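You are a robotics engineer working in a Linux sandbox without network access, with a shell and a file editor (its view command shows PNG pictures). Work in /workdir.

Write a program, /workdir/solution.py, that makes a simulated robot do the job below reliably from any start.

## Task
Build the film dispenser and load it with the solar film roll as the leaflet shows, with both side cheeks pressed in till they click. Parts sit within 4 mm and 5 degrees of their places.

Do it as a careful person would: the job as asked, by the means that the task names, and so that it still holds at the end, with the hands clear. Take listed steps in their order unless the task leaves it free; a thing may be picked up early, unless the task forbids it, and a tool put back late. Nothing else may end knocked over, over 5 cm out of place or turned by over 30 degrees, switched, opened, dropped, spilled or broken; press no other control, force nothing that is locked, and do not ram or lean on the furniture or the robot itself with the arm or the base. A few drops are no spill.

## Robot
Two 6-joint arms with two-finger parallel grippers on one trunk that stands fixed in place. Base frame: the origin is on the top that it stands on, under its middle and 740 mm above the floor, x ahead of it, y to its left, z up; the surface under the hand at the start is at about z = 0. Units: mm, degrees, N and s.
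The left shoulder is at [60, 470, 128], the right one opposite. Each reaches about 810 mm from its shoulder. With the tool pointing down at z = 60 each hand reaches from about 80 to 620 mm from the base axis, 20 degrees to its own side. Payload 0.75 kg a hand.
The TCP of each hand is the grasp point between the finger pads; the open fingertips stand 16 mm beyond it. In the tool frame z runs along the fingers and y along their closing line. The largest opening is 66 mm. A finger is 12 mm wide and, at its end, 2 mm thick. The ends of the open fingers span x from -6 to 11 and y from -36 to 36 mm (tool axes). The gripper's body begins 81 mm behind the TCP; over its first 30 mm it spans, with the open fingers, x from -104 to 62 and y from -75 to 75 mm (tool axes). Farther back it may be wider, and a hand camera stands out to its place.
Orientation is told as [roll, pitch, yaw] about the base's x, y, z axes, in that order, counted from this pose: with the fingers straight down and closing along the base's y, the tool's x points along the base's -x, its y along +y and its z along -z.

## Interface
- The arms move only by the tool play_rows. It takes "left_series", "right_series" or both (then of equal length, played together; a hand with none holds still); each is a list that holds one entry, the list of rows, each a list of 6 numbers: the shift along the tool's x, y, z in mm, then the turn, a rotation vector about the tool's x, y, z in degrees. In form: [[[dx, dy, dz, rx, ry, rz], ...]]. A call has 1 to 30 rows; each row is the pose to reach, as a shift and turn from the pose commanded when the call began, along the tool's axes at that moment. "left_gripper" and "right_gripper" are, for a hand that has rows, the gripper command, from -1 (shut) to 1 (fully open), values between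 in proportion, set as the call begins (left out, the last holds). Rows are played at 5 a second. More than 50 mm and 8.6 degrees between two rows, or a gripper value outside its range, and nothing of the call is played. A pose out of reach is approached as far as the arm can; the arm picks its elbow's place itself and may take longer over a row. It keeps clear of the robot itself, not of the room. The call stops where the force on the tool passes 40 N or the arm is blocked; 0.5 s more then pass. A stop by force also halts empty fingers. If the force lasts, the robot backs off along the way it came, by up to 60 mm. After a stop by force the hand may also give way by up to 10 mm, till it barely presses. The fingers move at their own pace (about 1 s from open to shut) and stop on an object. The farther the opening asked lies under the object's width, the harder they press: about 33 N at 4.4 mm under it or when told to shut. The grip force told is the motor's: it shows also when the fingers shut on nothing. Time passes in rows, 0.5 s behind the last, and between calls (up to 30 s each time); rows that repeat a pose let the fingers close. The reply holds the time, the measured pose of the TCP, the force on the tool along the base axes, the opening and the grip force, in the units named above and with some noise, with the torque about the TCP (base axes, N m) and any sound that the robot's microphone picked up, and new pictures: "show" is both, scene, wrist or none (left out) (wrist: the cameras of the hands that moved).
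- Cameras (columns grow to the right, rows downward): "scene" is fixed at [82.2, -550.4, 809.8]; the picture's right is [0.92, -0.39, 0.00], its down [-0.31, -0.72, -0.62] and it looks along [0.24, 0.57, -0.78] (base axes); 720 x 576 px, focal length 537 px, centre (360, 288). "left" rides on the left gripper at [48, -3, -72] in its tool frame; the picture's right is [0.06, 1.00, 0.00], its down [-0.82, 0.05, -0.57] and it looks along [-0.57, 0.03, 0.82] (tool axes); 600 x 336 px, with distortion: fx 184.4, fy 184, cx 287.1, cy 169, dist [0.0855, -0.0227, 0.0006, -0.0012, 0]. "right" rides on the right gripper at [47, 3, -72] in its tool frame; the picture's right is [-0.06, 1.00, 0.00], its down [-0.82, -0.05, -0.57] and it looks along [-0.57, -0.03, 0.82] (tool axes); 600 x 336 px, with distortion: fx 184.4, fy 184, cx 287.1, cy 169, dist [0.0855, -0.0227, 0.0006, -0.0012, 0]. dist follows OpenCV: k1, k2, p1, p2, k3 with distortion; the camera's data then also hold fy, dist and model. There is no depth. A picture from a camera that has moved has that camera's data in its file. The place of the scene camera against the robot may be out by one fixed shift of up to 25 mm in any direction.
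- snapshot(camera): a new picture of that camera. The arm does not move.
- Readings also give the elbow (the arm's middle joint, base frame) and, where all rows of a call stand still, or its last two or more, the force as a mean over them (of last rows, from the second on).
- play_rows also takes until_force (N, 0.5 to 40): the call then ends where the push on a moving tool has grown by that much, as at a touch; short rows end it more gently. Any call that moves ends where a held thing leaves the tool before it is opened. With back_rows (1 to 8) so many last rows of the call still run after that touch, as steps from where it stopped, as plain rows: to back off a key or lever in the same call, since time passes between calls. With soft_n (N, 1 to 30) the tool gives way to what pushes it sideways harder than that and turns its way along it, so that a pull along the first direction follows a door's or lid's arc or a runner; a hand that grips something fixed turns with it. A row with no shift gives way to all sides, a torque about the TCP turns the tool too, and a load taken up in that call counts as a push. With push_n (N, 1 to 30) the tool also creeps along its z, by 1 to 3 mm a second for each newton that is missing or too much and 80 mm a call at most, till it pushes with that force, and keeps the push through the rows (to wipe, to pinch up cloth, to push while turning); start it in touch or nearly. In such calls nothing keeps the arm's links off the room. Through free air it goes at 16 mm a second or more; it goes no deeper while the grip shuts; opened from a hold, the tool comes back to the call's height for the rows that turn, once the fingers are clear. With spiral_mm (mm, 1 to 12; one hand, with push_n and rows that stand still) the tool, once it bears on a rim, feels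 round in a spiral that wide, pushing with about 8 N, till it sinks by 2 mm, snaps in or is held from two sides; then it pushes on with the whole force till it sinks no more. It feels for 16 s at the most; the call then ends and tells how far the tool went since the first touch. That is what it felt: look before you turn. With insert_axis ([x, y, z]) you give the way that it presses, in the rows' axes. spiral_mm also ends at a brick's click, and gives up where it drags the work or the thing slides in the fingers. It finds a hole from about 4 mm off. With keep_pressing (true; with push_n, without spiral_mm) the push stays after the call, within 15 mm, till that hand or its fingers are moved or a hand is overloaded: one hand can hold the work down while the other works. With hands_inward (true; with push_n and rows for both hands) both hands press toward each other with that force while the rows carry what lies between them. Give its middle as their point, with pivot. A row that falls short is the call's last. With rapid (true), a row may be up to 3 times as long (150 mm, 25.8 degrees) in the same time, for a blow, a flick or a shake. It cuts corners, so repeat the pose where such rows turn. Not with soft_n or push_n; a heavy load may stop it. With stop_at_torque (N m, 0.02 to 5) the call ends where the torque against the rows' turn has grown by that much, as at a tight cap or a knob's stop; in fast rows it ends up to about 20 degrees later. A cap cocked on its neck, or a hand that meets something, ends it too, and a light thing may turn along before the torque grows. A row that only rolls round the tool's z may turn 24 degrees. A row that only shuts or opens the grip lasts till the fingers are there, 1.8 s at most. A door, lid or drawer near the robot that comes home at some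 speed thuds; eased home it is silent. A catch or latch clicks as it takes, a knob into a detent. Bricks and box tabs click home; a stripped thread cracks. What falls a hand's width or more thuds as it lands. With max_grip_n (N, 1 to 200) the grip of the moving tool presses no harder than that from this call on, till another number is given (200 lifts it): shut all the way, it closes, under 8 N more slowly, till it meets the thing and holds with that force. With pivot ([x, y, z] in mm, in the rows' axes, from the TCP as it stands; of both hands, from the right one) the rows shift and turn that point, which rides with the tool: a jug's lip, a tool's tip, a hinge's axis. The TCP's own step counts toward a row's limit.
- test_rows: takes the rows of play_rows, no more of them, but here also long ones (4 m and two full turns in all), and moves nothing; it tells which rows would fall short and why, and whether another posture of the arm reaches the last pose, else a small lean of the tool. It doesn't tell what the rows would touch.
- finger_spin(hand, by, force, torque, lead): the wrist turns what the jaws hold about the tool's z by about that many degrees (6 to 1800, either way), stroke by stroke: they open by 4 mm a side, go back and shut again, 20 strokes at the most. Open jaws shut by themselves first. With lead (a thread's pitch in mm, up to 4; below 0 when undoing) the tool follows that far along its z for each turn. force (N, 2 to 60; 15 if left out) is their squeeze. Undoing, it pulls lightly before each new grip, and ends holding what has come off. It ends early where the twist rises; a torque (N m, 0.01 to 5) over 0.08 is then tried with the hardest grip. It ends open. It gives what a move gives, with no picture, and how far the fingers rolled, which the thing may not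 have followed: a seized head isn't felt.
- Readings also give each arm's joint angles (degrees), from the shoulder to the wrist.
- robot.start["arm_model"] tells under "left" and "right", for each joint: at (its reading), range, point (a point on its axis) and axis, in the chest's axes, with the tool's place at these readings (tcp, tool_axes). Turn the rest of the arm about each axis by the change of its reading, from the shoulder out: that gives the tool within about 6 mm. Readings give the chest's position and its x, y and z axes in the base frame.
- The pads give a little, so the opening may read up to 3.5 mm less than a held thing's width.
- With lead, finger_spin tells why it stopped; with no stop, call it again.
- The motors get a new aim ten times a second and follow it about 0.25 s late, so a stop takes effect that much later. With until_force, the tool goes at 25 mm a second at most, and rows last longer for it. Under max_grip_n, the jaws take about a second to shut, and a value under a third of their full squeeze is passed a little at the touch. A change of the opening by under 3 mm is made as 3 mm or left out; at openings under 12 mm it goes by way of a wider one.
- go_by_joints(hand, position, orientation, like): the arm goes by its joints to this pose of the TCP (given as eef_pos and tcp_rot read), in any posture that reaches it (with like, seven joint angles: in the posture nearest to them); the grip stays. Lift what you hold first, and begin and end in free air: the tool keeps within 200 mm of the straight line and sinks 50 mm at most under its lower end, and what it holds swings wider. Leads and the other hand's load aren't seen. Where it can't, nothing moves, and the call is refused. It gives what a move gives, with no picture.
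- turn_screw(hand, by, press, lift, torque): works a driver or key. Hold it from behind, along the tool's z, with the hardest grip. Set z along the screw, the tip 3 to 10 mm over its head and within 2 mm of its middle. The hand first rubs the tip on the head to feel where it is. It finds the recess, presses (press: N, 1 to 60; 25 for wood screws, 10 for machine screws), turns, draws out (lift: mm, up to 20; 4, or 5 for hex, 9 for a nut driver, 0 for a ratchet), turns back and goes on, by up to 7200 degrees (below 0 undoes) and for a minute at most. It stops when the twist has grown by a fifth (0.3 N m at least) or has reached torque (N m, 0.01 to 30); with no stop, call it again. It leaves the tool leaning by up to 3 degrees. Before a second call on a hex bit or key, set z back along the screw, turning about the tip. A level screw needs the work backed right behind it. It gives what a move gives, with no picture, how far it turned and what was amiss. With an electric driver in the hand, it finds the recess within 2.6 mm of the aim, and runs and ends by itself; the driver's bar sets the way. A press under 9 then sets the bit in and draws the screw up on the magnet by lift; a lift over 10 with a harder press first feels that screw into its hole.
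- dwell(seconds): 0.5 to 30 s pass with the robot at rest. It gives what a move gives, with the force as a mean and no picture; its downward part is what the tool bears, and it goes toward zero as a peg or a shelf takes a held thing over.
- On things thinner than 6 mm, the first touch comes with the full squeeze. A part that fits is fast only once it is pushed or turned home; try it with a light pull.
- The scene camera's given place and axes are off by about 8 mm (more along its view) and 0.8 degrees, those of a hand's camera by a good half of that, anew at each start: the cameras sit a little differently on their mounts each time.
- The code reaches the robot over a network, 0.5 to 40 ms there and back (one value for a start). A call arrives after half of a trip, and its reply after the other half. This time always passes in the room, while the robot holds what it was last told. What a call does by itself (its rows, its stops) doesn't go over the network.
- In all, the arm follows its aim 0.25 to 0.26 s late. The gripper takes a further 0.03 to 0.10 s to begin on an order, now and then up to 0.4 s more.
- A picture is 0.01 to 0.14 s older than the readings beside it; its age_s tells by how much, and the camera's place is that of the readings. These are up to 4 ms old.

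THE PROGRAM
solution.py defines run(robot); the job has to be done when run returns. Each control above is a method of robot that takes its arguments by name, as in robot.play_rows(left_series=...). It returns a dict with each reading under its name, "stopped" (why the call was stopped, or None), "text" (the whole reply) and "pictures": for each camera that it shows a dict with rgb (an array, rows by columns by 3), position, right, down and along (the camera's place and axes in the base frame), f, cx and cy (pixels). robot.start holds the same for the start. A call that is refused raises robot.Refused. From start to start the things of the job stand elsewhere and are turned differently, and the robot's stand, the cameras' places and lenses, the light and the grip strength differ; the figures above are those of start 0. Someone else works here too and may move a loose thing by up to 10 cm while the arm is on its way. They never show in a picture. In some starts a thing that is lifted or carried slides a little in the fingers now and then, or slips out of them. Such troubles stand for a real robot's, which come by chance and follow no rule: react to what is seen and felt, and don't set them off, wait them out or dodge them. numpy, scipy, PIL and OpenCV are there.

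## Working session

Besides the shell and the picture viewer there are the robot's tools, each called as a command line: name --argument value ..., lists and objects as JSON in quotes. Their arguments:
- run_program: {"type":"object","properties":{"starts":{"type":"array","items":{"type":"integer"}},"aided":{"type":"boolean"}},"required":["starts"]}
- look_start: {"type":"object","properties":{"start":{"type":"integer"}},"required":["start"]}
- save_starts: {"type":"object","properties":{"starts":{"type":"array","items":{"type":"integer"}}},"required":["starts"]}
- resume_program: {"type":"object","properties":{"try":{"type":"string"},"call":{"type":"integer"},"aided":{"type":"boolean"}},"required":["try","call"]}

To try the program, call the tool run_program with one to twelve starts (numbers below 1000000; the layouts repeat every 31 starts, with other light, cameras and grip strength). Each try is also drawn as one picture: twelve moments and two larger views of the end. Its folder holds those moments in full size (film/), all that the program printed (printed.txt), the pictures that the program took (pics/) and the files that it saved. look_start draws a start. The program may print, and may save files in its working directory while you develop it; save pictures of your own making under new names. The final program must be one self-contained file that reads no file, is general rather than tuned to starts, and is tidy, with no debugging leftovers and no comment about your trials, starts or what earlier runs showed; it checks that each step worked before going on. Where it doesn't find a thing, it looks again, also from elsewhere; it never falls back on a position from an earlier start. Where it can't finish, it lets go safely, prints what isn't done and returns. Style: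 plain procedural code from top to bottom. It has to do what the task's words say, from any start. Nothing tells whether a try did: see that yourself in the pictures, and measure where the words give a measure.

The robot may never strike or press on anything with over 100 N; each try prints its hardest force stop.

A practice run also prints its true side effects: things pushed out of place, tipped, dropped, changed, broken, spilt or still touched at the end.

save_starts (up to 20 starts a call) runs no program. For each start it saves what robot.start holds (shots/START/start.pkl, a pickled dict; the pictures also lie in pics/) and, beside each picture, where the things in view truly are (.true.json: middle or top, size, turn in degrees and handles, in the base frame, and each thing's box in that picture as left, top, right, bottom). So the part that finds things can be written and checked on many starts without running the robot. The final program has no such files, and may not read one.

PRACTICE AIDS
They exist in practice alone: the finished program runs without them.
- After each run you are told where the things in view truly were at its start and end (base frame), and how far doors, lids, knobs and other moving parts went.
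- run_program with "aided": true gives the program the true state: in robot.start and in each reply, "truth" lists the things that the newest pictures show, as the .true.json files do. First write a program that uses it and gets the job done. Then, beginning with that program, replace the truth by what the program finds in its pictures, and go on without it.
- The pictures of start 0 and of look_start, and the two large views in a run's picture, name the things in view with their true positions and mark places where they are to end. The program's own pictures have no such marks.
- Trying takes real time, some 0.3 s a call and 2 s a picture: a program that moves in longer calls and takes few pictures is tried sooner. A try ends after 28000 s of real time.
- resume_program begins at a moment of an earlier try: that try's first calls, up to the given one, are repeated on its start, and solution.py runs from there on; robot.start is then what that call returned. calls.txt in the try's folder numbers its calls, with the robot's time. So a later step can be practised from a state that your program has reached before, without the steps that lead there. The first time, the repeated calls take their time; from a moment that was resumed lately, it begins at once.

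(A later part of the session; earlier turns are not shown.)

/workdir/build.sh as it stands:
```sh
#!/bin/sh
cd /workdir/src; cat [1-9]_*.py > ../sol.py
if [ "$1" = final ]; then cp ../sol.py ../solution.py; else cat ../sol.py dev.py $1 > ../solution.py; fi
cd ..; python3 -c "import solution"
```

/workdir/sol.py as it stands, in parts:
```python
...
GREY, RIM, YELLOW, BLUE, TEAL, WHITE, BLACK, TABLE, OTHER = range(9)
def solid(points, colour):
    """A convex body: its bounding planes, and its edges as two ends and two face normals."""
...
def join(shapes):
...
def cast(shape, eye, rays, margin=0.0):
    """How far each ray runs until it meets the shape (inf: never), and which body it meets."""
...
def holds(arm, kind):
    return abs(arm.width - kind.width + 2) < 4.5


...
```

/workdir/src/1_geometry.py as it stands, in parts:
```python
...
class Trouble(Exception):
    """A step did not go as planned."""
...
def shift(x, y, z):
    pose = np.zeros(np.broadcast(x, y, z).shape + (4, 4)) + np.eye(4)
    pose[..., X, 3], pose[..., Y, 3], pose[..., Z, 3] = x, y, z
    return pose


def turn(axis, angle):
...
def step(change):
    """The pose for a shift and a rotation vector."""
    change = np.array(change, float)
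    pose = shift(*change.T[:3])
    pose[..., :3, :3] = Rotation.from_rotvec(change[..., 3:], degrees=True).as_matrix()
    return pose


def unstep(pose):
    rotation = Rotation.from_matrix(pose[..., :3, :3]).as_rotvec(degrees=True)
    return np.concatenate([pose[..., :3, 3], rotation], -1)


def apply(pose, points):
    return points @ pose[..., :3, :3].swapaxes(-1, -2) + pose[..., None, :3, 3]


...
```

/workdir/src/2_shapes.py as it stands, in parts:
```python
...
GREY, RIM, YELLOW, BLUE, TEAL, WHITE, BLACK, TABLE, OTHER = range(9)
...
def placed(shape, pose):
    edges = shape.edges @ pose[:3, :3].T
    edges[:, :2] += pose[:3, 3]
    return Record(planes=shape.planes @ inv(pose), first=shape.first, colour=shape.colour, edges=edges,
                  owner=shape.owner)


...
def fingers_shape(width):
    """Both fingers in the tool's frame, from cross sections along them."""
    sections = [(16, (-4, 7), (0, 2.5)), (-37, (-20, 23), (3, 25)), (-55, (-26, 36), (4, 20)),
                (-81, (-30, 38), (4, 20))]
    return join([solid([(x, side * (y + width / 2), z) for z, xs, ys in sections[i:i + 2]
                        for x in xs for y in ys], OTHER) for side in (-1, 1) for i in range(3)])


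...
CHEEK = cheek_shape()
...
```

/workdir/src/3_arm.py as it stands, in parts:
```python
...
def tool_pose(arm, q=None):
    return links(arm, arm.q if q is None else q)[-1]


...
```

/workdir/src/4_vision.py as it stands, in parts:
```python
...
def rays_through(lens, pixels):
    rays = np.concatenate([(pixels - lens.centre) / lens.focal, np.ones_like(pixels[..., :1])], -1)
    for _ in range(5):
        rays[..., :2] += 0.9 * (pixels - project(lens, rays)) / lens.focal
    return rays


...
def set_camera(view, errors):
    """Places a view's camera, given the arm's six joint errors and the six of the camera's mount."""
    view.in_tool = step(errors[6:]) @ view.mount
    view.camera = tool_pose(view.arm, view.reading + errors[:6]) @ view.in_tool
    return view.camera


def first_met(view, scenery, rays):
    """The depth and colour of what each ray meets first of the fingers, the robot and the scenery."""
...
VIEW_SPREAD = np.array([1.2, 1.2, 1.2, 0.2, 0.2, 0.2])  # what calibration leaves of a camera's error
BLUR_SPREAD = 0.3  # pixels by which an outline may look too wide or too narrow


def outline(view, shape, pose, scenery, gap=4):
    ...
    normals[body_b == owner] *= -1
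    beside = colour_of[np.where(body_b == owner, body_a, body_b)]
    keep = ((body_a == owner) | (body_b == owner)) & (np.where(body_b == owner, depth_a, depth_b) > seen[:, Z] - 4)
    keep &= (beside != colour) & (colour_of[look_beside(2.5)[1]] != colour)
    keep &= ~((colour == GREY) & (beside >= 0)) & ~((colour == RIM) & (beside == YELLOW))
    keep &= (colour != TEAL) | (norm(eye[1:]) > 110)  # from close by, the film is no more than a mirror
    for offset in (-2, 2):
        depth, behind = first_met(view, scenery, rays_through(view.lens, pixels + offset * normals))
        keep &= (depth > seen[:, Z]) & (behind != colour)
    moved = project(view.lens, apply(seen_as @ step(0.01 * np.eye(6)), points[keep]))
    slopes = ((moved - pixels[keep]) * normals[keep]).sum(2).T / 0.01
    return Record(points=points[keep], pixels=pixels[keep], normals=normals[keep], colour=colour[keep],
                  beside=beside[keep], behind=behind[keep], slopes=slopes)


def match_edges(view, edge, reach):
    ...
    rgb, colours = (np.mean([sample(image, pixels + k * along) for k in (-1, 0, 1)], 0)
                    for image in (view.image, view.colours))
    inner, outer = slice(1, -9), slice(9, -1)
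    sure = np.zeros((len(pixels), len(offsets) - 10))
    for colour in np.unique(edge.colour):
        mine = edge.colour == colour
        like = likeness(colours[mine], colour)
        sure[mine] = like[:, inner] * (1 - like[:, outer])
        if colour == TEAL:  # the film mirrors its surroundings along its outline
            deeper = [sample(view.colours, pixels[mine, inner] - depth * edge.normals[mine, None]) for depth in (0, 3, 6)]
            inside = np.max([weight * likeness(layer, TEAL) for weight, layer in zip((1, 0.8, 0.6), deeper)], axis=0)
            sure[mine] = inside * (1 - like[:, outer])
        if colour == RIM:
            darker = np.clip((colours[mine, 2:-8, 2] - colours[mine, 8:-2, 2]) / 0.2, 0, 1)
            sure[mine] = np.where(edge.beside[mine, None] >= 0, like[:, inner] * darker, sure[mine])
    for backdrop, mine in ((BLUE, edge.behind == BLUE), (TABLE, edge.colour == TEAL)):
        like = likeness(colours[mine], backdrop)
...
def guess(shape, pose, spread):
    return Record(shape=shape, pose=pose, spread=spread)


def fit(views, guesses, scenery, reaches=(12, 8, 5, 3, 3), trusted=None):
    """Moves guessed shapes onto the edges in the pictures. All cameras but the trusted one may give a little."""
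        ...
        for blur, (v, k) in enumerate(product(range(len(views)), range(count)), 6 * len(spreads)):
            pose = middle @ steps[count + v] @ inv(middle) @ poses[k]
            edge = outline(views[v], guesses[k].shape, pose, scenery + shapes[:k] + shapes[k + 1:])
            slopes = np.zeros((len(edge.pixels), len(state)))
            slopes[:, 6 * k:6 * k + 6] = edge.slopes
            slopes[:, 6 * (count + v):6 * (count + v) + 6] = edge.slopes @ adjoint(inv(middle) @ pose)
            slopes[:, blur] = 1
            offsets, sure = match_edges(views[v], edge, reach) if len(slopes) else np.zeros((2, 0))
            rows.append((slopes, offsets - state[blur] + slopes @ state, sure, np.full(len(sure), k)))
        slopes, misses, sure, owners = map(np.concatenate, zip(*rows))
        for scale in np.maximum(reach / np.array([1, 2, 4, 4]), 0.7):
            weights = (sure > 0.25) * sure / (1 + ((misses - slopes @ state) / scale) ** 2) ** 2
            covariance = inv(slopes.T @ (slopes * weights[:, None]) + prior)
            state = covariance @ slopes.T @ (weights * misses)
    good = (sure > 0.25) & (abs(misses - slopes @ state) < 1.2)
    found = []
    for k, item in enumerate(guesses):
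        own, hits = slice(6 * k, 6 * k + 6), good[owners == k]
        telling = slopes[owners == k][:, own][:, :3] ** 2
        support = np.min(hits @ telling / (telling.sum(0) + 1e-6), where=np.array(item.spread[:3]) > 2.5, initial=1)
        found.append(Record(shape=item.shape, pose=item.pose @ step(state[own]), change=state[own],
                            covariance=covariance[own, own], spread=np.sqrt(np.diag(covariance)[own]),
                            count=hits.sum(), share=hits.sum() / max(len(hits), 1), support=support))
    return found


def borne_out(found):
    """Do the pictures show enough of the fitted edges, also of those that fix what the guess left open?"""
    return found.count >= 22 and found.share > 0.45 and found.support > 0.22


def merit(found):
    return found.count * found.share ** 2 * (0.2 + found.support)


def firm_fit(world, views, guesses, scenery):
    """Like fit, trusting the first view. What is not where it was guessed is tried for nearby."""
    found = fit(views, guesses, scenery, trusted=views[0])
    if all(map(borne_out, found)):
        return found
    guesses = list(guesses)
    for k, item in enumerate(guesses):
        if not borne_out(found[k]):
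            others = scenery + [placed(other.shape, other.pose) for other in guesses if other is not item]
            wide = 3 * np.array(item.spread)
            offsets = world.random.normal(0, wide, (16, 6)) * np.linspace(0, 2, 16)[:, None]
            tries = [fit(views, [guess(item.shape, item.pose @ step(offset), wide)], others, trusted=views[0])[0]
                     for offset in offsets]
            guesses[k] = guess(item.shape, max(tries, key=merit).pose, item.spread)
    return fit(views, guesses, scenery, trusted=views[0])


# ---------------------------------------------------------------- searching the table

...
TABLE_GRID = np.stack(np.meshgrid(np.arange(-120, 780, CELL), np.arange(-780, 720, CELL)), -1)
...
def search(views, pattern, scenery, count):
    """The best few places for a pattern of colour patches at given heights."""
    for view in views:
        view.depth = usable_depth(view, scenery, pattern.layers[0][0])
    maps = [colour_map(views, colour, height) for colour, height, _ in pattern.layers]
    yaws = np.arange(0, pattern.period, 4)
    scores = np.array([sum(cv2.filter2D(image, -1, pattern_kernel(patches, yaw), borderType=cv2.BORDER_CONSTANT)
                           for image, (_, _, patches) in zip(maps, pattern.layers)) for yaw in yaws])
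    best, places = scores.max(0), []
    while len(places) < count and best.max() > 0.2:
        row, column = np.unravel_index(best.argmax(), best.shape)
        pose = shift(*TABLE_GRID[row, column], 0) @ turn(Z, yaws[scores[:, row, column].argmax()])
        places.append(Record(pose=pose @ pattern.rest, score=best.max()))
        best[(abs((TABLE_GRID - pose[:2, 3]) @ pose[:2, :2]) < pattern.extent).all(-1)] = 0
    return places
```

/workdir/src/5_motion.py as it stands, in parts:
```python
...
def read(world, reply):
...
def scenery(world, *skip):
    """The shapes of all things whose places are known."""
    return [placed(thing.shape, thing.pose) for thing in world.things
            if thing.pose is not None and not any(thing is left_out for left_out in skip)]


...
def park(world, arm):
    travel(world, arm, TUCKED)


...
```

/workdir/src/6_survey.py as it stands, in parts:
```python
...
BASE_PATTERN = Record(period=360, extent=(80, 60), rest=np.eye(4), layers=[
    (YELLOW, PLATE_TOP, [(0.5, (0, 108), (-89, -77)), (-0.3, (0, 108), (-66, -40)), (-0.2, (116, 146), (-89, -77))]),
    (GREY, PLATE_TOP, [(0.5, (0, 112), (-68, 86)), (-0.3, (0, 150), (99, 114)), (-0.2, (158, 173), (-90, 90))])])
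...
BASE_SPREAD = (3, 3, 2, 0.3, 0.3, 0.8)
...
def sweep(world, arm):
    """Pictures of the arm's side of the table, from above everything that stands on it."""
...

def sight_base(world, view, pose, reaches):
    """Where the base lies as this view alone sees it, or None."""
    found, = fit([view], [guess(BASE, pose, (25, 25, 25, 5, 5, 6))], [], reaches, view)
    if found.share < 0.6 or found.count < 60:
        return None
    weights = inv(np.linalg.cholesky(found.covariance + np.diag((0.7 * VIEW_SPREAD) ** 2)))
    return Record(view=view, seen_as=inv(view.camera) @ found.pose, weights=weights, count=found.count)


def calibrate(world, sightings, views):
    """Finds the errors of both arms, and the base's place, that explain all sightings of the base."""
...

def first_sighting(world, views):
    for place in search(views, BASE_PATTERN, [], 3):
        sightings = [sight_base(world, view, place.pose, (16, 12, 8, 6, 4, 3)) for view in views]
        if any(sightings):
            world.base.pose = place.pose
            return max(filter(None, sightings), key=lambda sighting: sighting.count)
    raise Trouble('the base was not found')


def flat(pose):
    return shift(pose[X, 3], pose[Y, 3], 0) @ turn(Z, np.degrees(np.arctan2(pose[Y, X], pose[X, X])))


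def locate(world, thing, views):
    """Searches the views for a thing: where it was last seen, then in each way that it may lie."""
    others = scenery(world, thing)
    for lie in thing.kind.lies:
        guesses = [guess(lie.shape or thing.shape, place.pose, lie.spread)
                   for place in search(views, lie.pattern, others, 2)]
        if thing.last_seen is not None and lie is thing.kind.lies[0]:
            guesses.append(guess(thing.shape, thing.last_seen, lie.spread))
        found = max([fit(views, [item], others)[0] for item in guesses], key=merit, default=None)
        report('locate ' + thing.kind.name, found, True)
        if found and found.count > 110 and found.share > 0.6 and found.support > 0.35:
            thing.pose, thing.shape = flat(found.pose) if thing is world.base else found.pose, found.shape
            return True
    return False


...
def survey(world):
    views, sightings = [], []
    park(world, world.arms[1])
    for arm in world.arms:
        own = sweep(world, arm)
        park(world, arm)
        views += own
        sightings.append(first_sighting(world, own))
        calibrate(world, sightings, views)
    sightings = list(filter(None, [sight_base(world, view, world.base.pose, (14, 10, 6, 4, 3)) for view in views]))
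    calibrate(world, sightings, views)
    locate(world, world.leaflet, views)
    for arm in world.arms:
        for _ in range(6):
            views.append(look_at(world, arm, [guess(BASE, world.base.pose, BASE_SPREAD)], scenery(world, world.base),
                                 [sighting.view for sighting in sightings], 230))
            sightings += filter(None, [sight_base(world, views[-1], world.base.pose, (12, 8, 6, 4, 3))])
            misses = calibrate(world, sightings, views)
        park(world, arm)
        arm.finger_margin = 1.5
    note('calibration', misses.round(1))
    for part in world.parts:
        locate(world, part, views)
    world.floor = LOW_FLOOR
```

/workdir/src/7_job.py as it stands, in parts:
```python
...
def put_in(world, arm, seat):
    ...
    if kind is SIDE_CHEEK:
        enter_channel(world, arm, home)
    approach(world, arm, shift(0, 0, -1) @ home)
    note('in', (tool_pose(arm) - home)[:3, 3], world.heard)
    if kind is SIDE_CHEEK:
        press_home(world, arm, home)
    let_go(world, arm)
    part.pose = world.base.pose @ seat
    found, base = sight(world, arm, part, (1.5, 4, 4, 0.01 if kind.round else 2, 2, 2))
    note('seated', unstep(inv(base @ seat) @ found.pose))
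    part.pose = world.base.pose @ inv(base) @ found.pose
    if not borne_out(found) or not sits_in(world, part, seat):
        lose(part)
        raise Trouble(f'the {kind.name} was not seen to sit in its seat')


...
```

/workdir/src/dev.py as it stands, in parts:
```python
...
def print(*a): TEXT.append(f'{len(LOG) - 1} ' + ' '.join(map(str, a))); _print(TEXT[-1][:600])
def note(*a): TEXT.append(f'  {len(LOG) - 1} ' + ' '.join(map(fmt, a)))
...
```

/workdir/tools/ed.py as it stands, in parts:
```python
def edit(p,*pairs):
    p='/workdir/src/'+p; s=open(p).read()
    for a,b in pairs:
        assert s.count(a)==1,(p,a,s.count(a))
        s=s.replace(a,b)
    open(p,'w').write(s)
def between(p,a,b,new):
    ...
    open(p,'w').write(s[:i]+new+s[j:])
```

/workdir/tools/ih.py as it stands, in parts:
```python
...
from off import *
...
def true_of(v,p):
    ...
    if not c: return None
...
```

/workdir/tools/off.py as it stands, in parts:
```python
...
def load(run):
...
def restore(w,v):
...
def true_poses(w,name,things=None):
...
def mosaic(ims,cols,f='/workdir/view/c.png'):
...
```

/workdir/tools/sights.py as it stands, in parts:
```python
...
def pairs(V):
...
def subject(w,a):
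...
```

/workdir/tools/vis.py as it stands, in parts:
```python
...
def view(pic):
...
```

View /workdir/view/c.png

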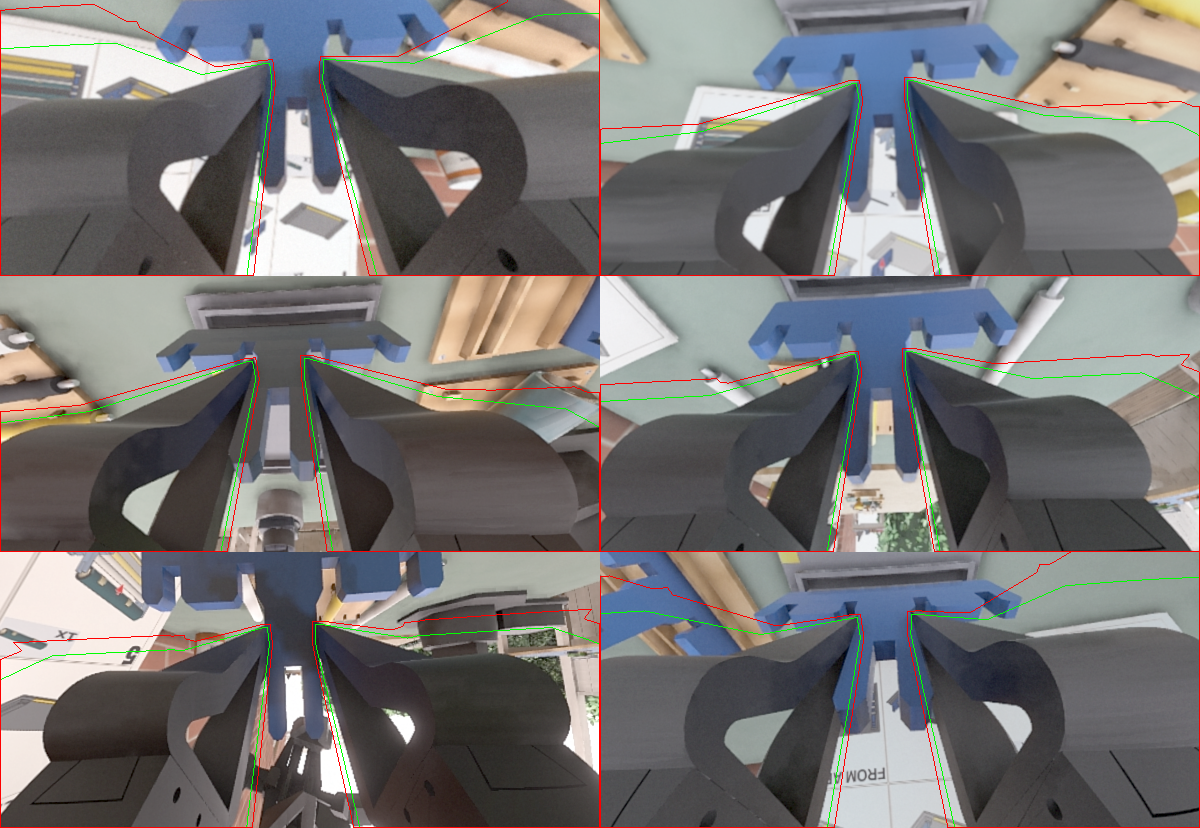

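```bash
cd /workdir/tools; cat > t6.py <<'E'
from off import *
def fs(width):
    sections = [(16, (-4, 7), (0, 2.5)), (-37, (-20, 20), (3, 21)), (-55, (-26, 30), (4, 20)),
                (-81, (-30, 30), (4, 20))]
    return join([solid([(x, side * (y + width / 2), z) for z, xs, ys in sections[i:i + 2]
                        for x in xs for y in ys], OTHER) for side in (-1, 1) for i in range(3)])
ims=[]
for run in ('014_start2','014_start12','014_start0','014_start30','013_start15'):
  w,V=load(run)
  for v,wd in [(next(v for v in V if v.note and v.note['loads'][v.arm.name=='right'] and 'sight' in v.note['where']),26),(V[1],66)]:
    px=np.stack(np.meshgrid(np.arange(600.),np.arange(336.)),-1); r=rays_through(v.lens,px).reshape(-1,3); im=(255*(v.rgb[...,::-1]/255.)**.6).astype('uint8').copy()
    for m,c in((0,(0,255,0)),(1.5,(0,0,255))):
        d=np.isfinite(cast(fs(wd),v.in_tool[:3,3],r@v.in_tool[:3,:3].T,m)[0]).reshape(336,600).astype('uint8')
        cv2.drawContours(im,cv2.findContours(d,cv2.RETR_LIST,cv2.CHAIN_APPROX_NONE)[0],-1,c,1)
    ims.append(im[100:290])
mosaic(ims,2)
E
python3 t6.py
```

```text
(no output)
```

View /workdir/view/c.png

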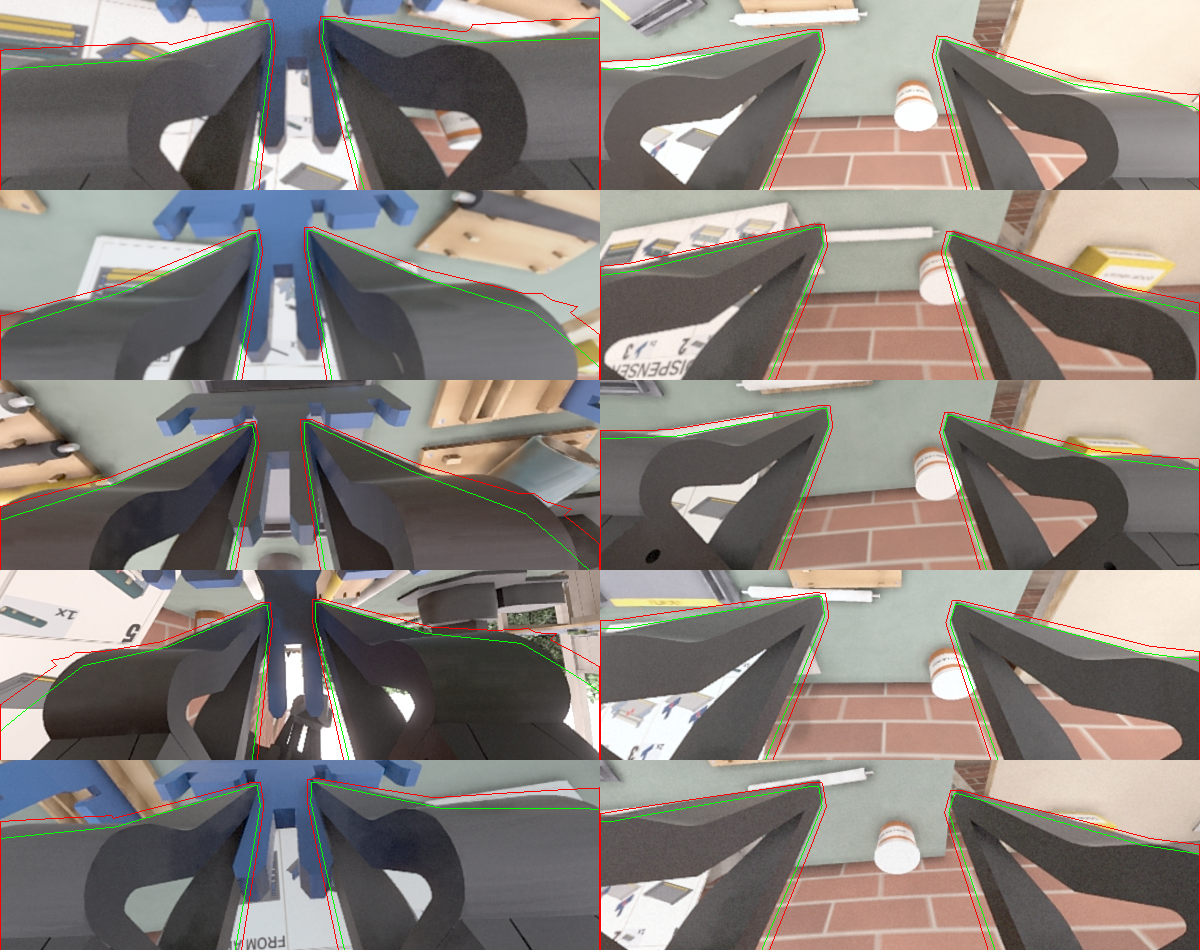

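```bash
cd /workdir/tools; cat ed.py; cat > e1.py <<'E'
from ed import *
import os; os.chdir('/workdir/src')
edit('2_shapes.py',("""    sections = [(16, (-4, 7), (0, 2.5)), (-37, (-20, 23), (3, 25)), (-55, (-26, 36), (4, 20)),
                (-81, (-30, 38), (4, 20))]""","""    sections = [(16, (-4, 7), (0, 2.5)), (-37, (-20, 20.5), (3, 21)), (-55, (-26, 31), (4, 20)),
                (-81, (-30, 32), (4, 20))]"""))
edit('4_vision.py',
("""        keep &= (depth > seen[:, Z]) & (behind != colour)
""","""        keep &= (depth > seen[:, Z]) & (behind != colour)
    if shape is CHEEK:  # the shade below a channel's rim looks like the cheek itself
        for offset in (3, 6, 9):
            keep &= first_met(view, scenery, rays_through(view.lens, pixels + offset * normals))[1] != RIM
"""),
("""        if colour == TEAL:  # the film""","""        if colour == BLUE:  # an unlit face shows no colour
            dark = np.maximum(like, 0.5 - 0.5 * np.tanh((colours[mine, :, 2] + 0.6) / 0.15))
            sure[mine] = np.maximum(sure[mine], 0.6 * dark[:, inner] * (1 - dark[:, outer]))
        if colour == TEAL:  # the film"""),
("""            rows.append((slopes, offsets - state[blur] + slopes @ state, sure, np.full(len(sure), k)))
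        slopes, misses, sure, owners = map(np.concatenate, zip(*rows))""",
"""            telling = edge.slopes[:, :3] ** 2 / (0.25 + (edge.slopes[:, :3] ** 2).sum(1, keepdims=True))
            rows.append((slopes, offsets - state[blur] + slopes @ state, sure, np.full(len(sure), k),
                         telling / (telling.sum(0) + 2)))
        slopes, misses, sure, owners, telling = map(np.concatenate, zip(*rows))"""),
("""        telling = slopes[owners == k][:, own][:, :3] ** 2
        support = np.min(hits @ telling / (telling.sum(0) + 1e-6), where=np.array(item.spread[:3]) > 2.5, initial=1)
""","""        support = np.min(hits @ telling[owners == k] / (telling[owners == k].sum(0) + 1e-6),
                         where=np.array(item.spread[:3]) > 2.5, initial=1)
"""),
("found.count >= 22 and","found.count >= 16 and"),
("""    best, places = scores.max(0), []
    while len(places) < count and best.max() > 0.2:
        row, column = np.unravel_index(best.argmax(), best.shape)
        pose = shift(*TABLE_GRID[row, column], 0) @ turn(Z, yaws[scores[:, row, column].argmax()])
        places.append(Record(pose=pose @ pattern.rest, score=best.max()))
        best[(abs((TABLE_GRID - pose[:2, 3]) @ pose[:2, :2]) < pattern.extent).all(-1)] = 0
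    return places""","""    places = []
    while len(places) < count and scores.max() > 0.2:
        best, row, column = np.unravel_index(scores.argmax(), scores.shape)
        pose = shift(*TABLE_GRID[row, column], 0) @ turn(Z, yaws[best])
        places.append(pose @ pattern.rest)
        covered = (abs((TABLE_GRID - pose[:2, 3]) @ pose[:2, :2]) < pattern.extent).all(-1)
        scores[(abs(yaws - yaws[best]) - 180) ** 2 >= 90 ** 2 if pattern.period == 360 else ...] *= ~covered
    return places"""))
between('4_vision.py','def firm_fit(','# ---------------------------------------------------------------- searching','''def best_near(views, found, spread, offsets, scenery):
    """The fit that does best when begun at some offsets from an earlier one. That one has a head start."""
    tries = [fit(views, [guess(found.shape, found.pose @ step(offset), spread)], scenery, trusted=views[0])[0]
             for offset in offsets]
    return max([found, *tries], key=lambda each: merit(each) * (1.2 if each is found and borne_out(each) else 1))


def firm_fit(world, views, guesses, scenery):
    """Like fit, trusting the first view. What fits badly is tried for nearby, and a rod along its axis."""
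    first, anew = fit(views, guesses, scenery, trusted=views[0]), []
    for item, found in zip(guesses, first):
        others = scenery + [placed(other.shape, other.pose) for other in first if other is not found]
        if not borne_out(found):
            wide = 3 * np.array(item.spread)
            offsets = world.random.normal(0, wide, (12, 6)) * np.linspace(0, 2, 12)[:, None] - found.change
            found = best_near(views, found, wide, offsets, others)
        if item.shape in RODS and found.support < 0.7:
            offsets = np.outer(np.arange(-105, 106, 14), np.eye(6)[X])
            found = best_near(views, found, (8, *item.spread[1:]), offsets, others)
        anew.append(found)
    if all(found is before for found, before in zip(anew, first)):
        return first
    return fit(views, [guess(found.shape, found.pose, item.spread) for found, item in zip(anew, guesses)], scenery,
               trusted=views[0])


''')
E
python3 e1.py
```

```text
def edit(p,*pairs):
    p='/workdir/src/'+p; s=open(p).read()
    for a,b in pairs:
        assert s.count(a)==1,(p,a,s.count(a))
        s=s.replace(a,b)
    open(p,'w').write(s)
def between(p,a,b,new):
    p='/workdir/src/'+p; s=open(p).read(); i=s.index(a); j=s.index(b,i) if b else len(s)
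    open(p,'w').write(s[:i]+new+s[j:])
```

```bash
cd /workdir/tools; cat > e2.py <<'E'
from ed import *
edit('4_vision.py',
("""        scores[(abs(yaws - yaws[best]) - 180) ** 2 >= 90 ** 2 if pattern.period == 360 else ...] *= ~covered
""","""        scores[np.cos(2 * np.pi * (yaws - yaws[best]) / pattern.period) > -0.5] *= ~covered
"""),
("if item.shape in RODS and found.support < 0.7:","if item.spread[3] == ROUND and found.support < 0.7:"),
("BLUR_SPREAD = 0.3  # pixels by which an outline may look too wide or too narrow\n",
 "BLUR_SPREAD = 0.3  # pixels by which an outline may look too wide or too narrow\nROUND = 0.01  # the spread of a rod's roll about its axis, which does not show\n"))
import re
for f in ('6_survey.py','7_job.py'):
    s=open('/workdir/src/'+f).read(); s=s.replace(', 0.01, ',', ROUND, ').replace('0.01 if kind.round','ROUND if kind.round'); open('/workdir/src/'+f,'w').write(s)
edit('6_survey.py',
("guess(lie.shape or thing.shape, place.pose, lie.spread)\n                   for place in search","guess(lie.shape or thing.shape, place, lie.spread)\n                   for place in search"))
between('6_survey.py','def first_sighting(','def flat(','''def first_sighting(world, arm, views):
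    """Finds the base for an arm that is not calibrated yet, so each view is searched by itself."""
    for _ in range(3):
        own = sweep(world, arm)
        park(world, arm)
        views += own
        sightings = [sight_base(view, place, (16, 12, 8, 6, 4, 3))
                     for view in own for place in search([view], BASE_PATTERN, [], 2)]
        if any(sightings):
            return max(filter(None, sightings), key=lambda sighting: sighting.merit)
    raise Trouble('the base was not found')


''')
edit('6_survey.py',
("def sight_base(world, view, pose, reaches):","def sight_base(view, pose, reaches):"),
("weights=weights, count=found.count)","weights=weights, merit=merit(found))"),
("""        own = sweep(world, arm)
        park(world, arm)
        views += own
        sightings.append(first_sighting(world, own))
        calibrate(world, sightings, views)
""","""        sightings.append(first_sighting(world, arm, views))
        world.base.pose = flat(sightings[0].view.camera @ sightings[0].seen_as)
        calibrate(world, sightings, views)
"""),
("[sight_base(world, view, world.base.pose, (14","[sight_base(view, world.base.pose, (14"),
("[sight_base(world, views[-1],","[sight_base(views[-1],"))
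E
python3 e2.py; cd ..; ./build.sh; cd tools; cat > t7.py <<'E'
from off import *
for run in sorted(glob.glob('/workdir/runs/01[34]*')):
  w,V=load(run.split('/')[-1]); T=true_poses(w,'base')[0]
  for a in w.arms:
    own=[v for v in V if v.arm is a][:5]; a.finger_margin=5
    for v in own: set_camera(v,np.zeros(12))
    t=time.time(); S=[(v,sight_base(v,p,(16,12,8,6,4,3))) for v in own for p in search([v],BASE_PATTERN,[],2)]
    out=[]
    for v,s in S:
        if s: e=unstep(inv(T)@set_camera(v,a.errors)@s.seen_as); out.append(f'{s.merit:.0f}:{norm(e[:3]):.0f}/{norm(e[3:]):.0f}')
    print(run[-8:],a.name,out,round(time.time()-t,1))
E
python3 t7.py
```

```text
_start12 left ['94:4/0', '40:6/1', '80:3/1'] 5.7
_start12 right ['15:13/2', '195:3/1', '101:11/2', '99:4/2'] 5.9
_start15 left ['27:6/1', '81:5/0'] 6.2
_start15 right ['214:5/0', '141:5/0', '184:5/0', '46:24/180'] 6.2
3_start2 left ['59:13/2', '34:7/1'] 6.1
3_start2 right ['17:11/0', '123:5/0', '160:4/1', '50:20/180', '89:4/1', '68:33/2'] 6.1
_start30 left ['54:5/0', '36:20/1', '81:4/0', '58:7/3'] 6.2
_start30 right ['25:7/1', '57:13/4', '103:4/1'] 6.3
4_start0 left ['19:6/1', '58:3/1', '42:18/2', '99:4/1'] 4.9
4_start0 right ['242:4/1', '100:4/1', '96:3/0', '150:4/1', '43:23/2'] 4.4
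_start12 left ['101:4/1', '39:4/1', '87:3/1'] 4.3
_start12 right ['199:3/1', '97:8/1', '23:24/3', '108:4/2'] 4.1
4_start2 left ['51:11/2', '36:3/1'] 4.6
4_start2 right ['17:14/0', '111:5/0', '170:4/1', '56:21/180', '92:3/1'] 4.4
_start30 left ['55:6/1', '35:22/2', '96:3/1'] 4.6
_start30 right ['25:3/1', '26:5/1', '63:12/4', '104:3/1'] 4.6
4_start5 left ['37:38/2', '49:17/2', '31:20/179', '102:2/0'] 4.5
4_start5 right ['95:5/1', '91:6/1', '210:8/1', '156:4/1', '37:16/180', '141:4/1', '83:4/1'] 4.8
4_start9 left ['21:33/2', '26:36/5', '115:34/4'] 4.3
4_start9 right [] 0.0
```

```bash
cd /workdir/tools; cat > ev.py <<'E'
# ev.py cheek|rod RUN.. : refit all logged sights of held parts; foot (cheek) or middle in the tool's frame, per hold
from sights import *
from ih import true_of
for run in sys.argv[2:]:
    w,V=load(run); holds=[]; last=None; t0=time.time()
    for a,b in pairs(V):
        restore(w,b); p,held=subject(w,a)
        if not held: last=None; continue
        if p.kind.round!=(sys.argv[1]=='rod'): continue
        if p is not last: holds.append([]); last=p
        f,g=firm_fit(w,[a,b],[guess(p.shape,p.pose,p.kind.spread_in_hand),guess(w.base.shape,w.base.pose,BASE_SPREAD)],scenery(w,p,w.base))
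        tool=tool_pose(a.arm,a.reading+a.arm.errors[:6]); t=true_of(a,p); e=np.full(3,np.nan)
        if t and p.kind.round:
            tb=true_poses(w,'base',a.truth+b.truth)[0]; tb=tb@turn(Z,unstep(inv(tb)@g.pose)[5]); e=(inv(g.pose)@f.pose)[:3,3]-apply(inv(tb),np.array([t['centre']]))[0]
        holds[-1].append((b.call,p.kind.name[:5],inv(tool)@f.pose@shift(0,0,0 if p.kind.round else -72),f,g,e))
    for h in holds:
        D=np.array([unstep(inv(h[0][2])@x[2]) for x in h]); D-=np.median(D,0)
        print(run,h[0][1],h[0][0],len(h),'worst',abs(D).max(0).round(1),'share',*[f'{min(getattr(x[i],k) for x in h):.2f}' for i in(3,4) for k in('share','support')],'n',min(x[3].count for x in h),*(['err',np.abs([x[5] for x in h]).max(0).round(1)] if sys.argv[1]=='rod' else []))
    print(round(time.time()-t0),'s')
E
(python3 ev.py cheek 014_start12 014_start2 014_start0 > /tmp/a.txt &  python3 ev.py cheek 014_start5 014_start30 013_start15 013_start2 > /tmp/b.txt; wait); cat /tmp/a.txt /tmp/b.txt
```

```text
014_start12 side  77 4 worst [0.2 0.2 0.3 0.1 0.2 0.1] share 0.82 0.80 0.77 0.78 n 196
014_start12 side  127 4 worst [0.2 0.2 0.3 0.1 0.1 0. ] share 0.91 0.89 0.73 0.73 n 210
4 s
014_start2 side  80 6 worst [0.1 0.4 0.3 0.1 0.1 0.1] share 0.73 0.57 0.77 0.73 n 184
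014_start2 side  145 17 worst [0.9 2.9 0.5 2.3 0.5 0.2] share 0.77 0.80 0.70 0.62 n 140
19 s
014_start0 side  80 12 worst [0.3 0.3 0.4 0.1 0.2 0.1] share 0.63 0.65 0.86 0.83 n 131
5 s
014_start5 side  79 4 worst [0.2 0.2 0.2 0.1 0.1 0. ] share 0.86 0.82 0.77 0.74 n 213
014_start5 side  132 2 worst [0.3 0.1 0.1 0.  0.1 0. ] share 0.83 0.91 0.74 0.68 n 163
3 s
014_start30 side  110 4 worst [0.4 0.1 0.2 0.  0.1 0.1] share 0.89 0.87 0.83 0.82 n 322
014_start30 side  159 2 worst [0.1 0.  0.2 0.1 0.1 0. ] share 0.71 0.77 0.84 0.87 n 144
4 s
013_start15 side  80 5 worst [0.4 0.3 0.3 0.  0.4 0. ] share 0.76 0.81 0.69 0.66 n 147
013_start15 side  132 16 worst [1.  4.  1.4 3.2 0.8 0.3] share 0.83 0.80 0.70 0.65 n 134
16 s
013_start2 side  79 7 worst [0.2 0.3 0.2 0.1 0.1 0.1] share 0.71 0.65 0.78 0.69 n 173
013_start2 side  142 11 worst [3.8 2.9 0.7 2.3 2.8 0.3] share 0.68 0.74 0.74 0.68 n 137
7 s
```

```bash
cd /workdir/tools; sed -i 's/^    for h in holds:$/    for h in holds:\n        if os.environ.get("ALL"): print(*[f"\\n  {x[0]} {unstep(inv(h[0][2])@x[2]).round(1)} {x[3].share:.2f} {x[3].support:.2f} {x[5].round(1)}" for x in h])/; s/^from ih import true_of/from ih import true_of\nimport os/' ev.py; (ALL=1 python3 ev.py cheek 014_start2 | tail -19 > /tmp/a.txt &  python3 ev.py rod 014_start12 014_start2 014_start5 > /tmp/b.txt; wait); cat /tmp/a.txt /tmp/b.txt
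```

```text
  145 [ 0.  0.  0. -0. -0. -0.] 0.87 0.89 [nan nan nan] 
  149 [-0.3  0.3 -0.5  0.1  0.  -0. ] 0.82 0.83 [nan nan nan] 
  155 [-0.4  0.3 -0.2  0.   0.1  0. ] 0.85 0.90 [nan nan nan] 
  161 [-0.4  0.  -0.3 -0.   0.  -0. ] 0.83 0.87 [nan nan nan] 
  167 [-0.1  0.2 -0.3  0.1  0.  -0. ] 0.85 0.98 [nan nan nan] 
  181 [ 0.  -2.8  0.3 -2.5  0.1 -0.2] 0.91 0.97 [nan nan nan] 
  185 [-0.1 -2.7  0.3 -2.5  0.1 -0.1] 0.85 0.97 [nan nan nan] 
  189 [-0.4 -2.6 -0.1 -2.4  0.3 -0.1] 0.91 0.99 [nan nan nan] 
  195 [-0.4 -2.5 -0.  -2.3  0.3 -0.1] 0.89 0.94 [nan nan nan] 
  201 [-0.3 -2.7  0.1 -2.2  0.3 -0.1] 0.91 0.99 [nan nan nan] 
  207 [-0.4 -2.6 -0.1 -2.2  0.4 -0.1] 0.93 0.99 [nan nan nan] 
  221 [-0.6 -3.3  0.6 -2.8  0.6 -0.2] 0.77 0.80 [nan nan nan] 
  227 [-1.2 -2.9  0.4 -2.6  0.6 -0.2] 0.91 0.97 [nan nan nan] 
  231 [-1.2 -2.8  0.1 -2.5  0.8 -0.3] 0.90 0.94 [nan nan nan] 
  236 [-0.8 -2.9  0.2 -2.4  0.8 -0.3] 0.86 0.83 [nan nan nan] 
  242 [-0.7 -2.6  0.  -2.3  0.8 -0.3] 0.90 0.95 [nan nan nan] 
  248 [-1.1 -2.5  0.  -2.2  0.7 -0.2] 0.91 0.94 [nan nan nan]
014_start2 side  145 17 worst [0.9 2.9 0.5 2.3 0.5 0.2] share 0.77 0.80 0.70 0.62 n 140
16 s
014_start12 carry 179 2 worst [0.  0.1 0.1 0.  0.1 0. ] share 0.92 0.83 0.73 0.63 n 147 err [0.9 0.7 0.3]
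014_start12 carry 215 2 worst [0.6 0.1 0.1 0.  0.1 0. ] share 0.86 0.73 0.77 0.68 n 148 err [0.8 0.8 0.8]
014_start12 guide 249 3 worst [0.4 0.2 0.3 0.  0.1 0.1] share 0.86 0.65 0.78 0.65 n 143 err [0.1 0.7 1. ]
014_start12 film  288 4 worst [0.5 0.5 0.4 0.1 1.1 0.3] share 0.70 0.70 0.80 0.60 n 55 err [0.6 2.9 1.4]
014_start12 brake 334 3 worst [0.2 0.2 0.1 0.  0.1 0. ] share 0.82 0.67 0.64 0.53 n 158 err [1.6 1.2 1.8]
17 s
014_start2 carry 283 5 worst [0.2 0.2 0.2 0.  0.1 0.1] share 0.91 0.83 0.73 0.63 n 109 err [2.1 1.1 1.6]
014_start2 carry 333 3 worst [0.2 0.2 0.1 0.  0.  0. ] share 0.86 0.57 0.80 0.64 n 122 err [1.2 1.  0.6]
014_start2 guide 374 4 worst [0.3 0.2 0.7 0.1 0.1 0. ] share 0.85 0.72 0.85 0.65 n 171 err [1.  1.  1.1]
014_start2 guide 422 2 worst [0.1 0.2 0.1 0.  0.  0.1] share 0.84 0.70 0.69 0.62 n 145 err [0.4 1.  0.2]
014_start2 film  453 4 worst [0.2 0.4 0.2 0.  0.3 0.2] share 0.68 0.67 0.81 0.55 n 54 err [0.8 0.2 1. ]
014_start2 brake 499 2 worst [0.2 0.1 0.2 0.  0.  0. ] share 0.79 0.59 0.67 0.59 n 157 err [1.3 0.9 1. ]
11 s
014_start5 carry 172 6 worst [8.3 0.2 3.1 0.1 2.7 0.2] share 0.85 0.33 0.76 0.67 n 167 err [9.4 2.1 2.5]
014_start5 carry 248 18 worst [41.1  0.5 16.4  0.2 12.7  0.8] share 0.84 0.55 0.73 0.59 n 112 err [42.9  3.5  3.4]
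24 s
```

```bash
cd /workdir/tools; ALL=1 python3 ev.py rod 014_start5 | cut -c1-100; python3 sg.py 014_start5 1.8 184 260 > /dev/null
```

```text
  172 [ 0.  0.  0.  0. -0. -0.] 0.92 0.74 [ 0.1 -1.6  1.8] 
  178 [ 0.1 -0.  -0.2 -0.   0.1 -0. ] 0.91 0.74 [-0.  -1.   1.5] 
  184 [-0.6 -0.1 -0.7 -0.   0.3 -0.1] 0.94 0.51 [-0.1 -0.3  1.1] 
  206 [-0.8  0.2 -5.8 -0.   5.2 -0.1] 0.85 0.75 [-1.2 -1.5  2.5] 
  212 [-0.5 -0.  -6.  -0.   5.3 -0.2] 0.85 0.78 [-0.6 -2.1  2.3] 
  218 [-8.8 -0.2 -5.1 -0.1  5.3 -0.3] 0.93 0.33 [ 9.4  0.1 -0.1]
014_start5 carry 172 6 worst [8.3 0.2 3.1 0.1 2.7 0.2] share 0.85 0.33 0.76 0.67 n 167 err [9.4 2.1 

  248 [ 0.  0.  0. -0. -0. -0.] 0.99 0.89 [-0.6 -0.2  0.3] 
  254 [ 0.4 -0.2  0.3  0.1  0.3  0.1] 0.96 0.55 [-0.3 -0.9  0.9] 
  260 [ 0.5 -0.1  0.1  0.   3.  -0. ] 0.93 0.95 [-0.2 -0.8  1.1] 
  266 [ 0.3 -0.1  0.1 -0.1  3.9  0.2] 0.93 0.98 [-0.3 -0.4  1.1] 
  272 [ 0.4  0.1 -0.7  0.   7.8  0.8] 0.95 0.82 [-0.2 -0.   0.5] 
  278 [ 0.5  0.3 -1.4 -0.1 11.8  1. ] 0.94 0.91 [ 0.2 -0.7  1. ] 
  289 [ 1.3 -0.5 -4.5 -0.1 14.   0.4] 0.91 0.69 [ 0.6 -0.4  0.4] 
  300 [ 41.5   0.2 -15.   -0.1  14.2   0.4] 0.84 0.77 [42.9  3.5 -3.4] 
  306 [ 0.5  0.1 -4.6 -0.1 14.1  0.4] 0.97 0.66 [ 0.2 -0.1  0.6] 
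  312 [ 1.1 -0.1 -4.7 -0.  14.2  0.3] 0.96 0.65 [0.9 0.4 0.3] 
  318 [-0.4 -0.3 -4.7 -0.1 15.4  0.1] 0.91 0.88 [-0.   0.2  0.6] 
  324 [ 34.9   0.1 -15.1  -0.1  16.8   0.2] 0.86 0.83 [36.7  1.5  0. ] 
  330 [ 33.5   0.  -16.8  -0.2  18.6   0.3] 0.91 0.88 [35.5  1.   0.5] 
  370 [-1.5 -0.1  4.2  0.1 -0.5  0.1] 0.96 0.82 [1.2 0.4 0.4] 
  411 [-2.9 -0.5  3.4  0.  -0.1  0.2] 0.96 0.86 [-0.5 -2.   0.7] 
  417 [-2.3 -0.5  3.1  0.  -0.1  0.2] 0.98 0.95 [ 0.6 -0.9  0.4] 
  423 [-0.4 -0.3  3.4  0.   0.1  0.1] 0.99 0.98 [ 1.1 -0.3  0.8] 
  429 [-0.4 -0.5  3.4  0.   0.1  0.2] 0.99 0.98 [ 0.7 -0.9  0.9]
014_start5 carry 248 18 worst [41.1  0.5 16.4  0.2 12.7  0.8] share 0.84 0.55 0.73 0.59 n 112 err [4
23 s
```

View /workdir/view/c.png

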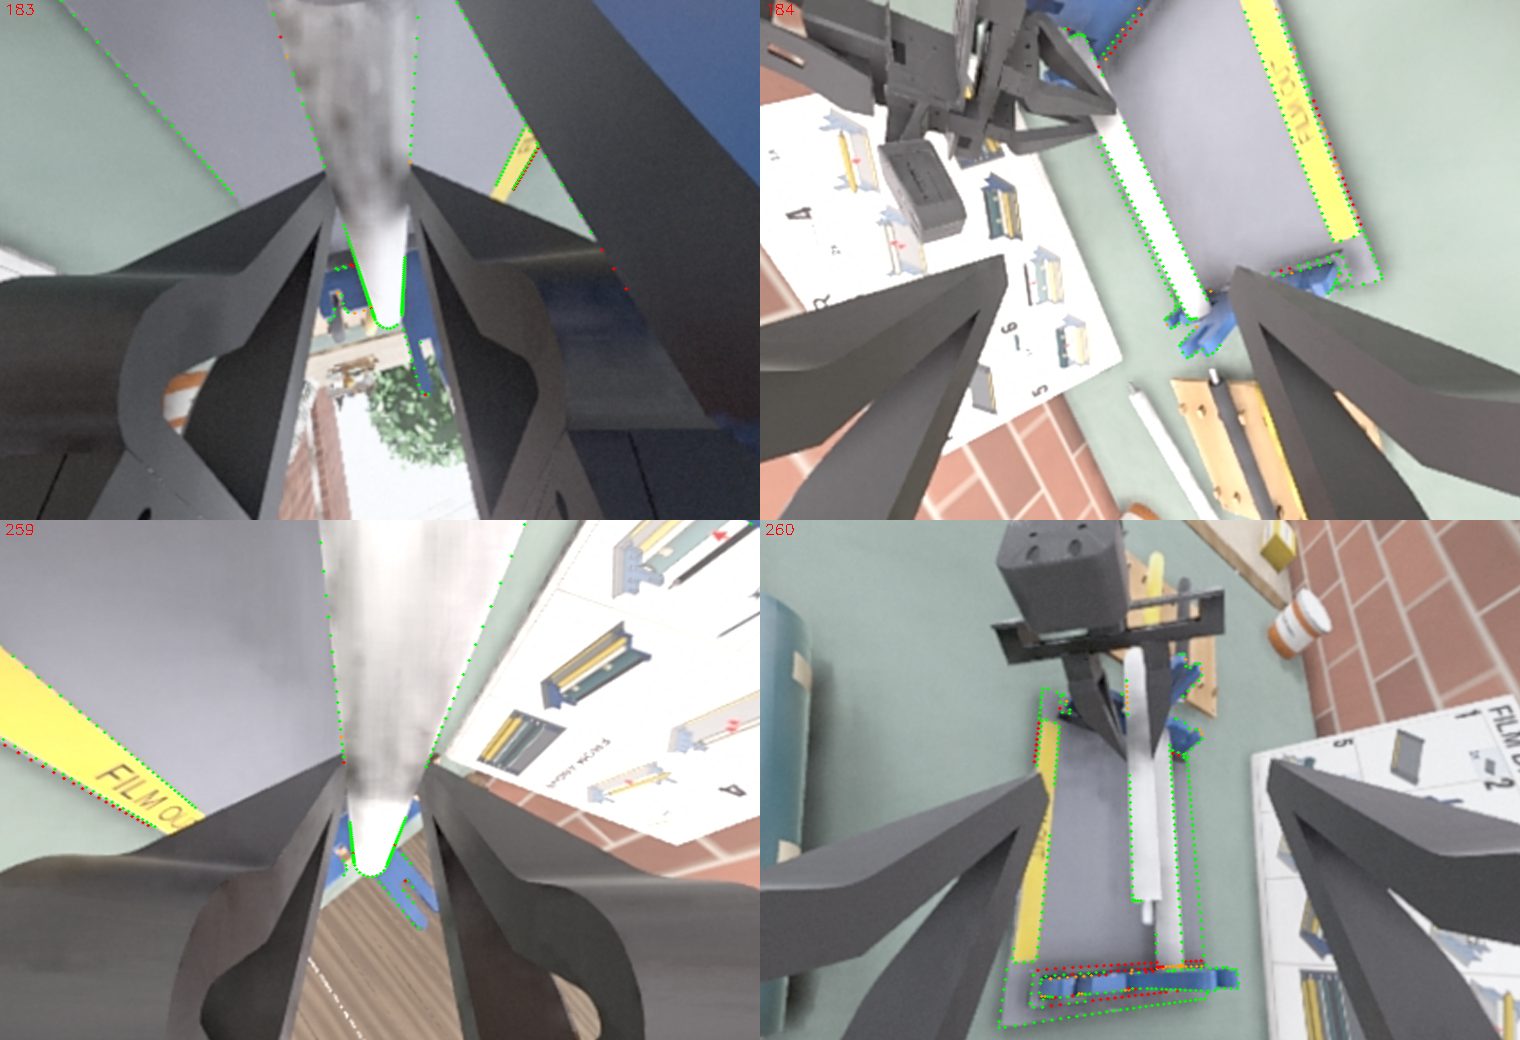

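```bash
cd /workdir/tools; python3 sg.py 014_start5 1.5 218 324
```

```text
218 [ 3.05 -0.03 -0.3  -0.    0.09 -0.01] 167 0.93 0.33 | [-0.32 -0.35  0.49  0.27 -0.42 -0.05] 314 0.78 0.8
324 [-0.87  0.37 -0.64  0.    1.37  0.11] 172 0.86 0.83 | [-0.16 -0.2   0.34  0.09 -0.19  0.02] 375 0.77 0.79
```

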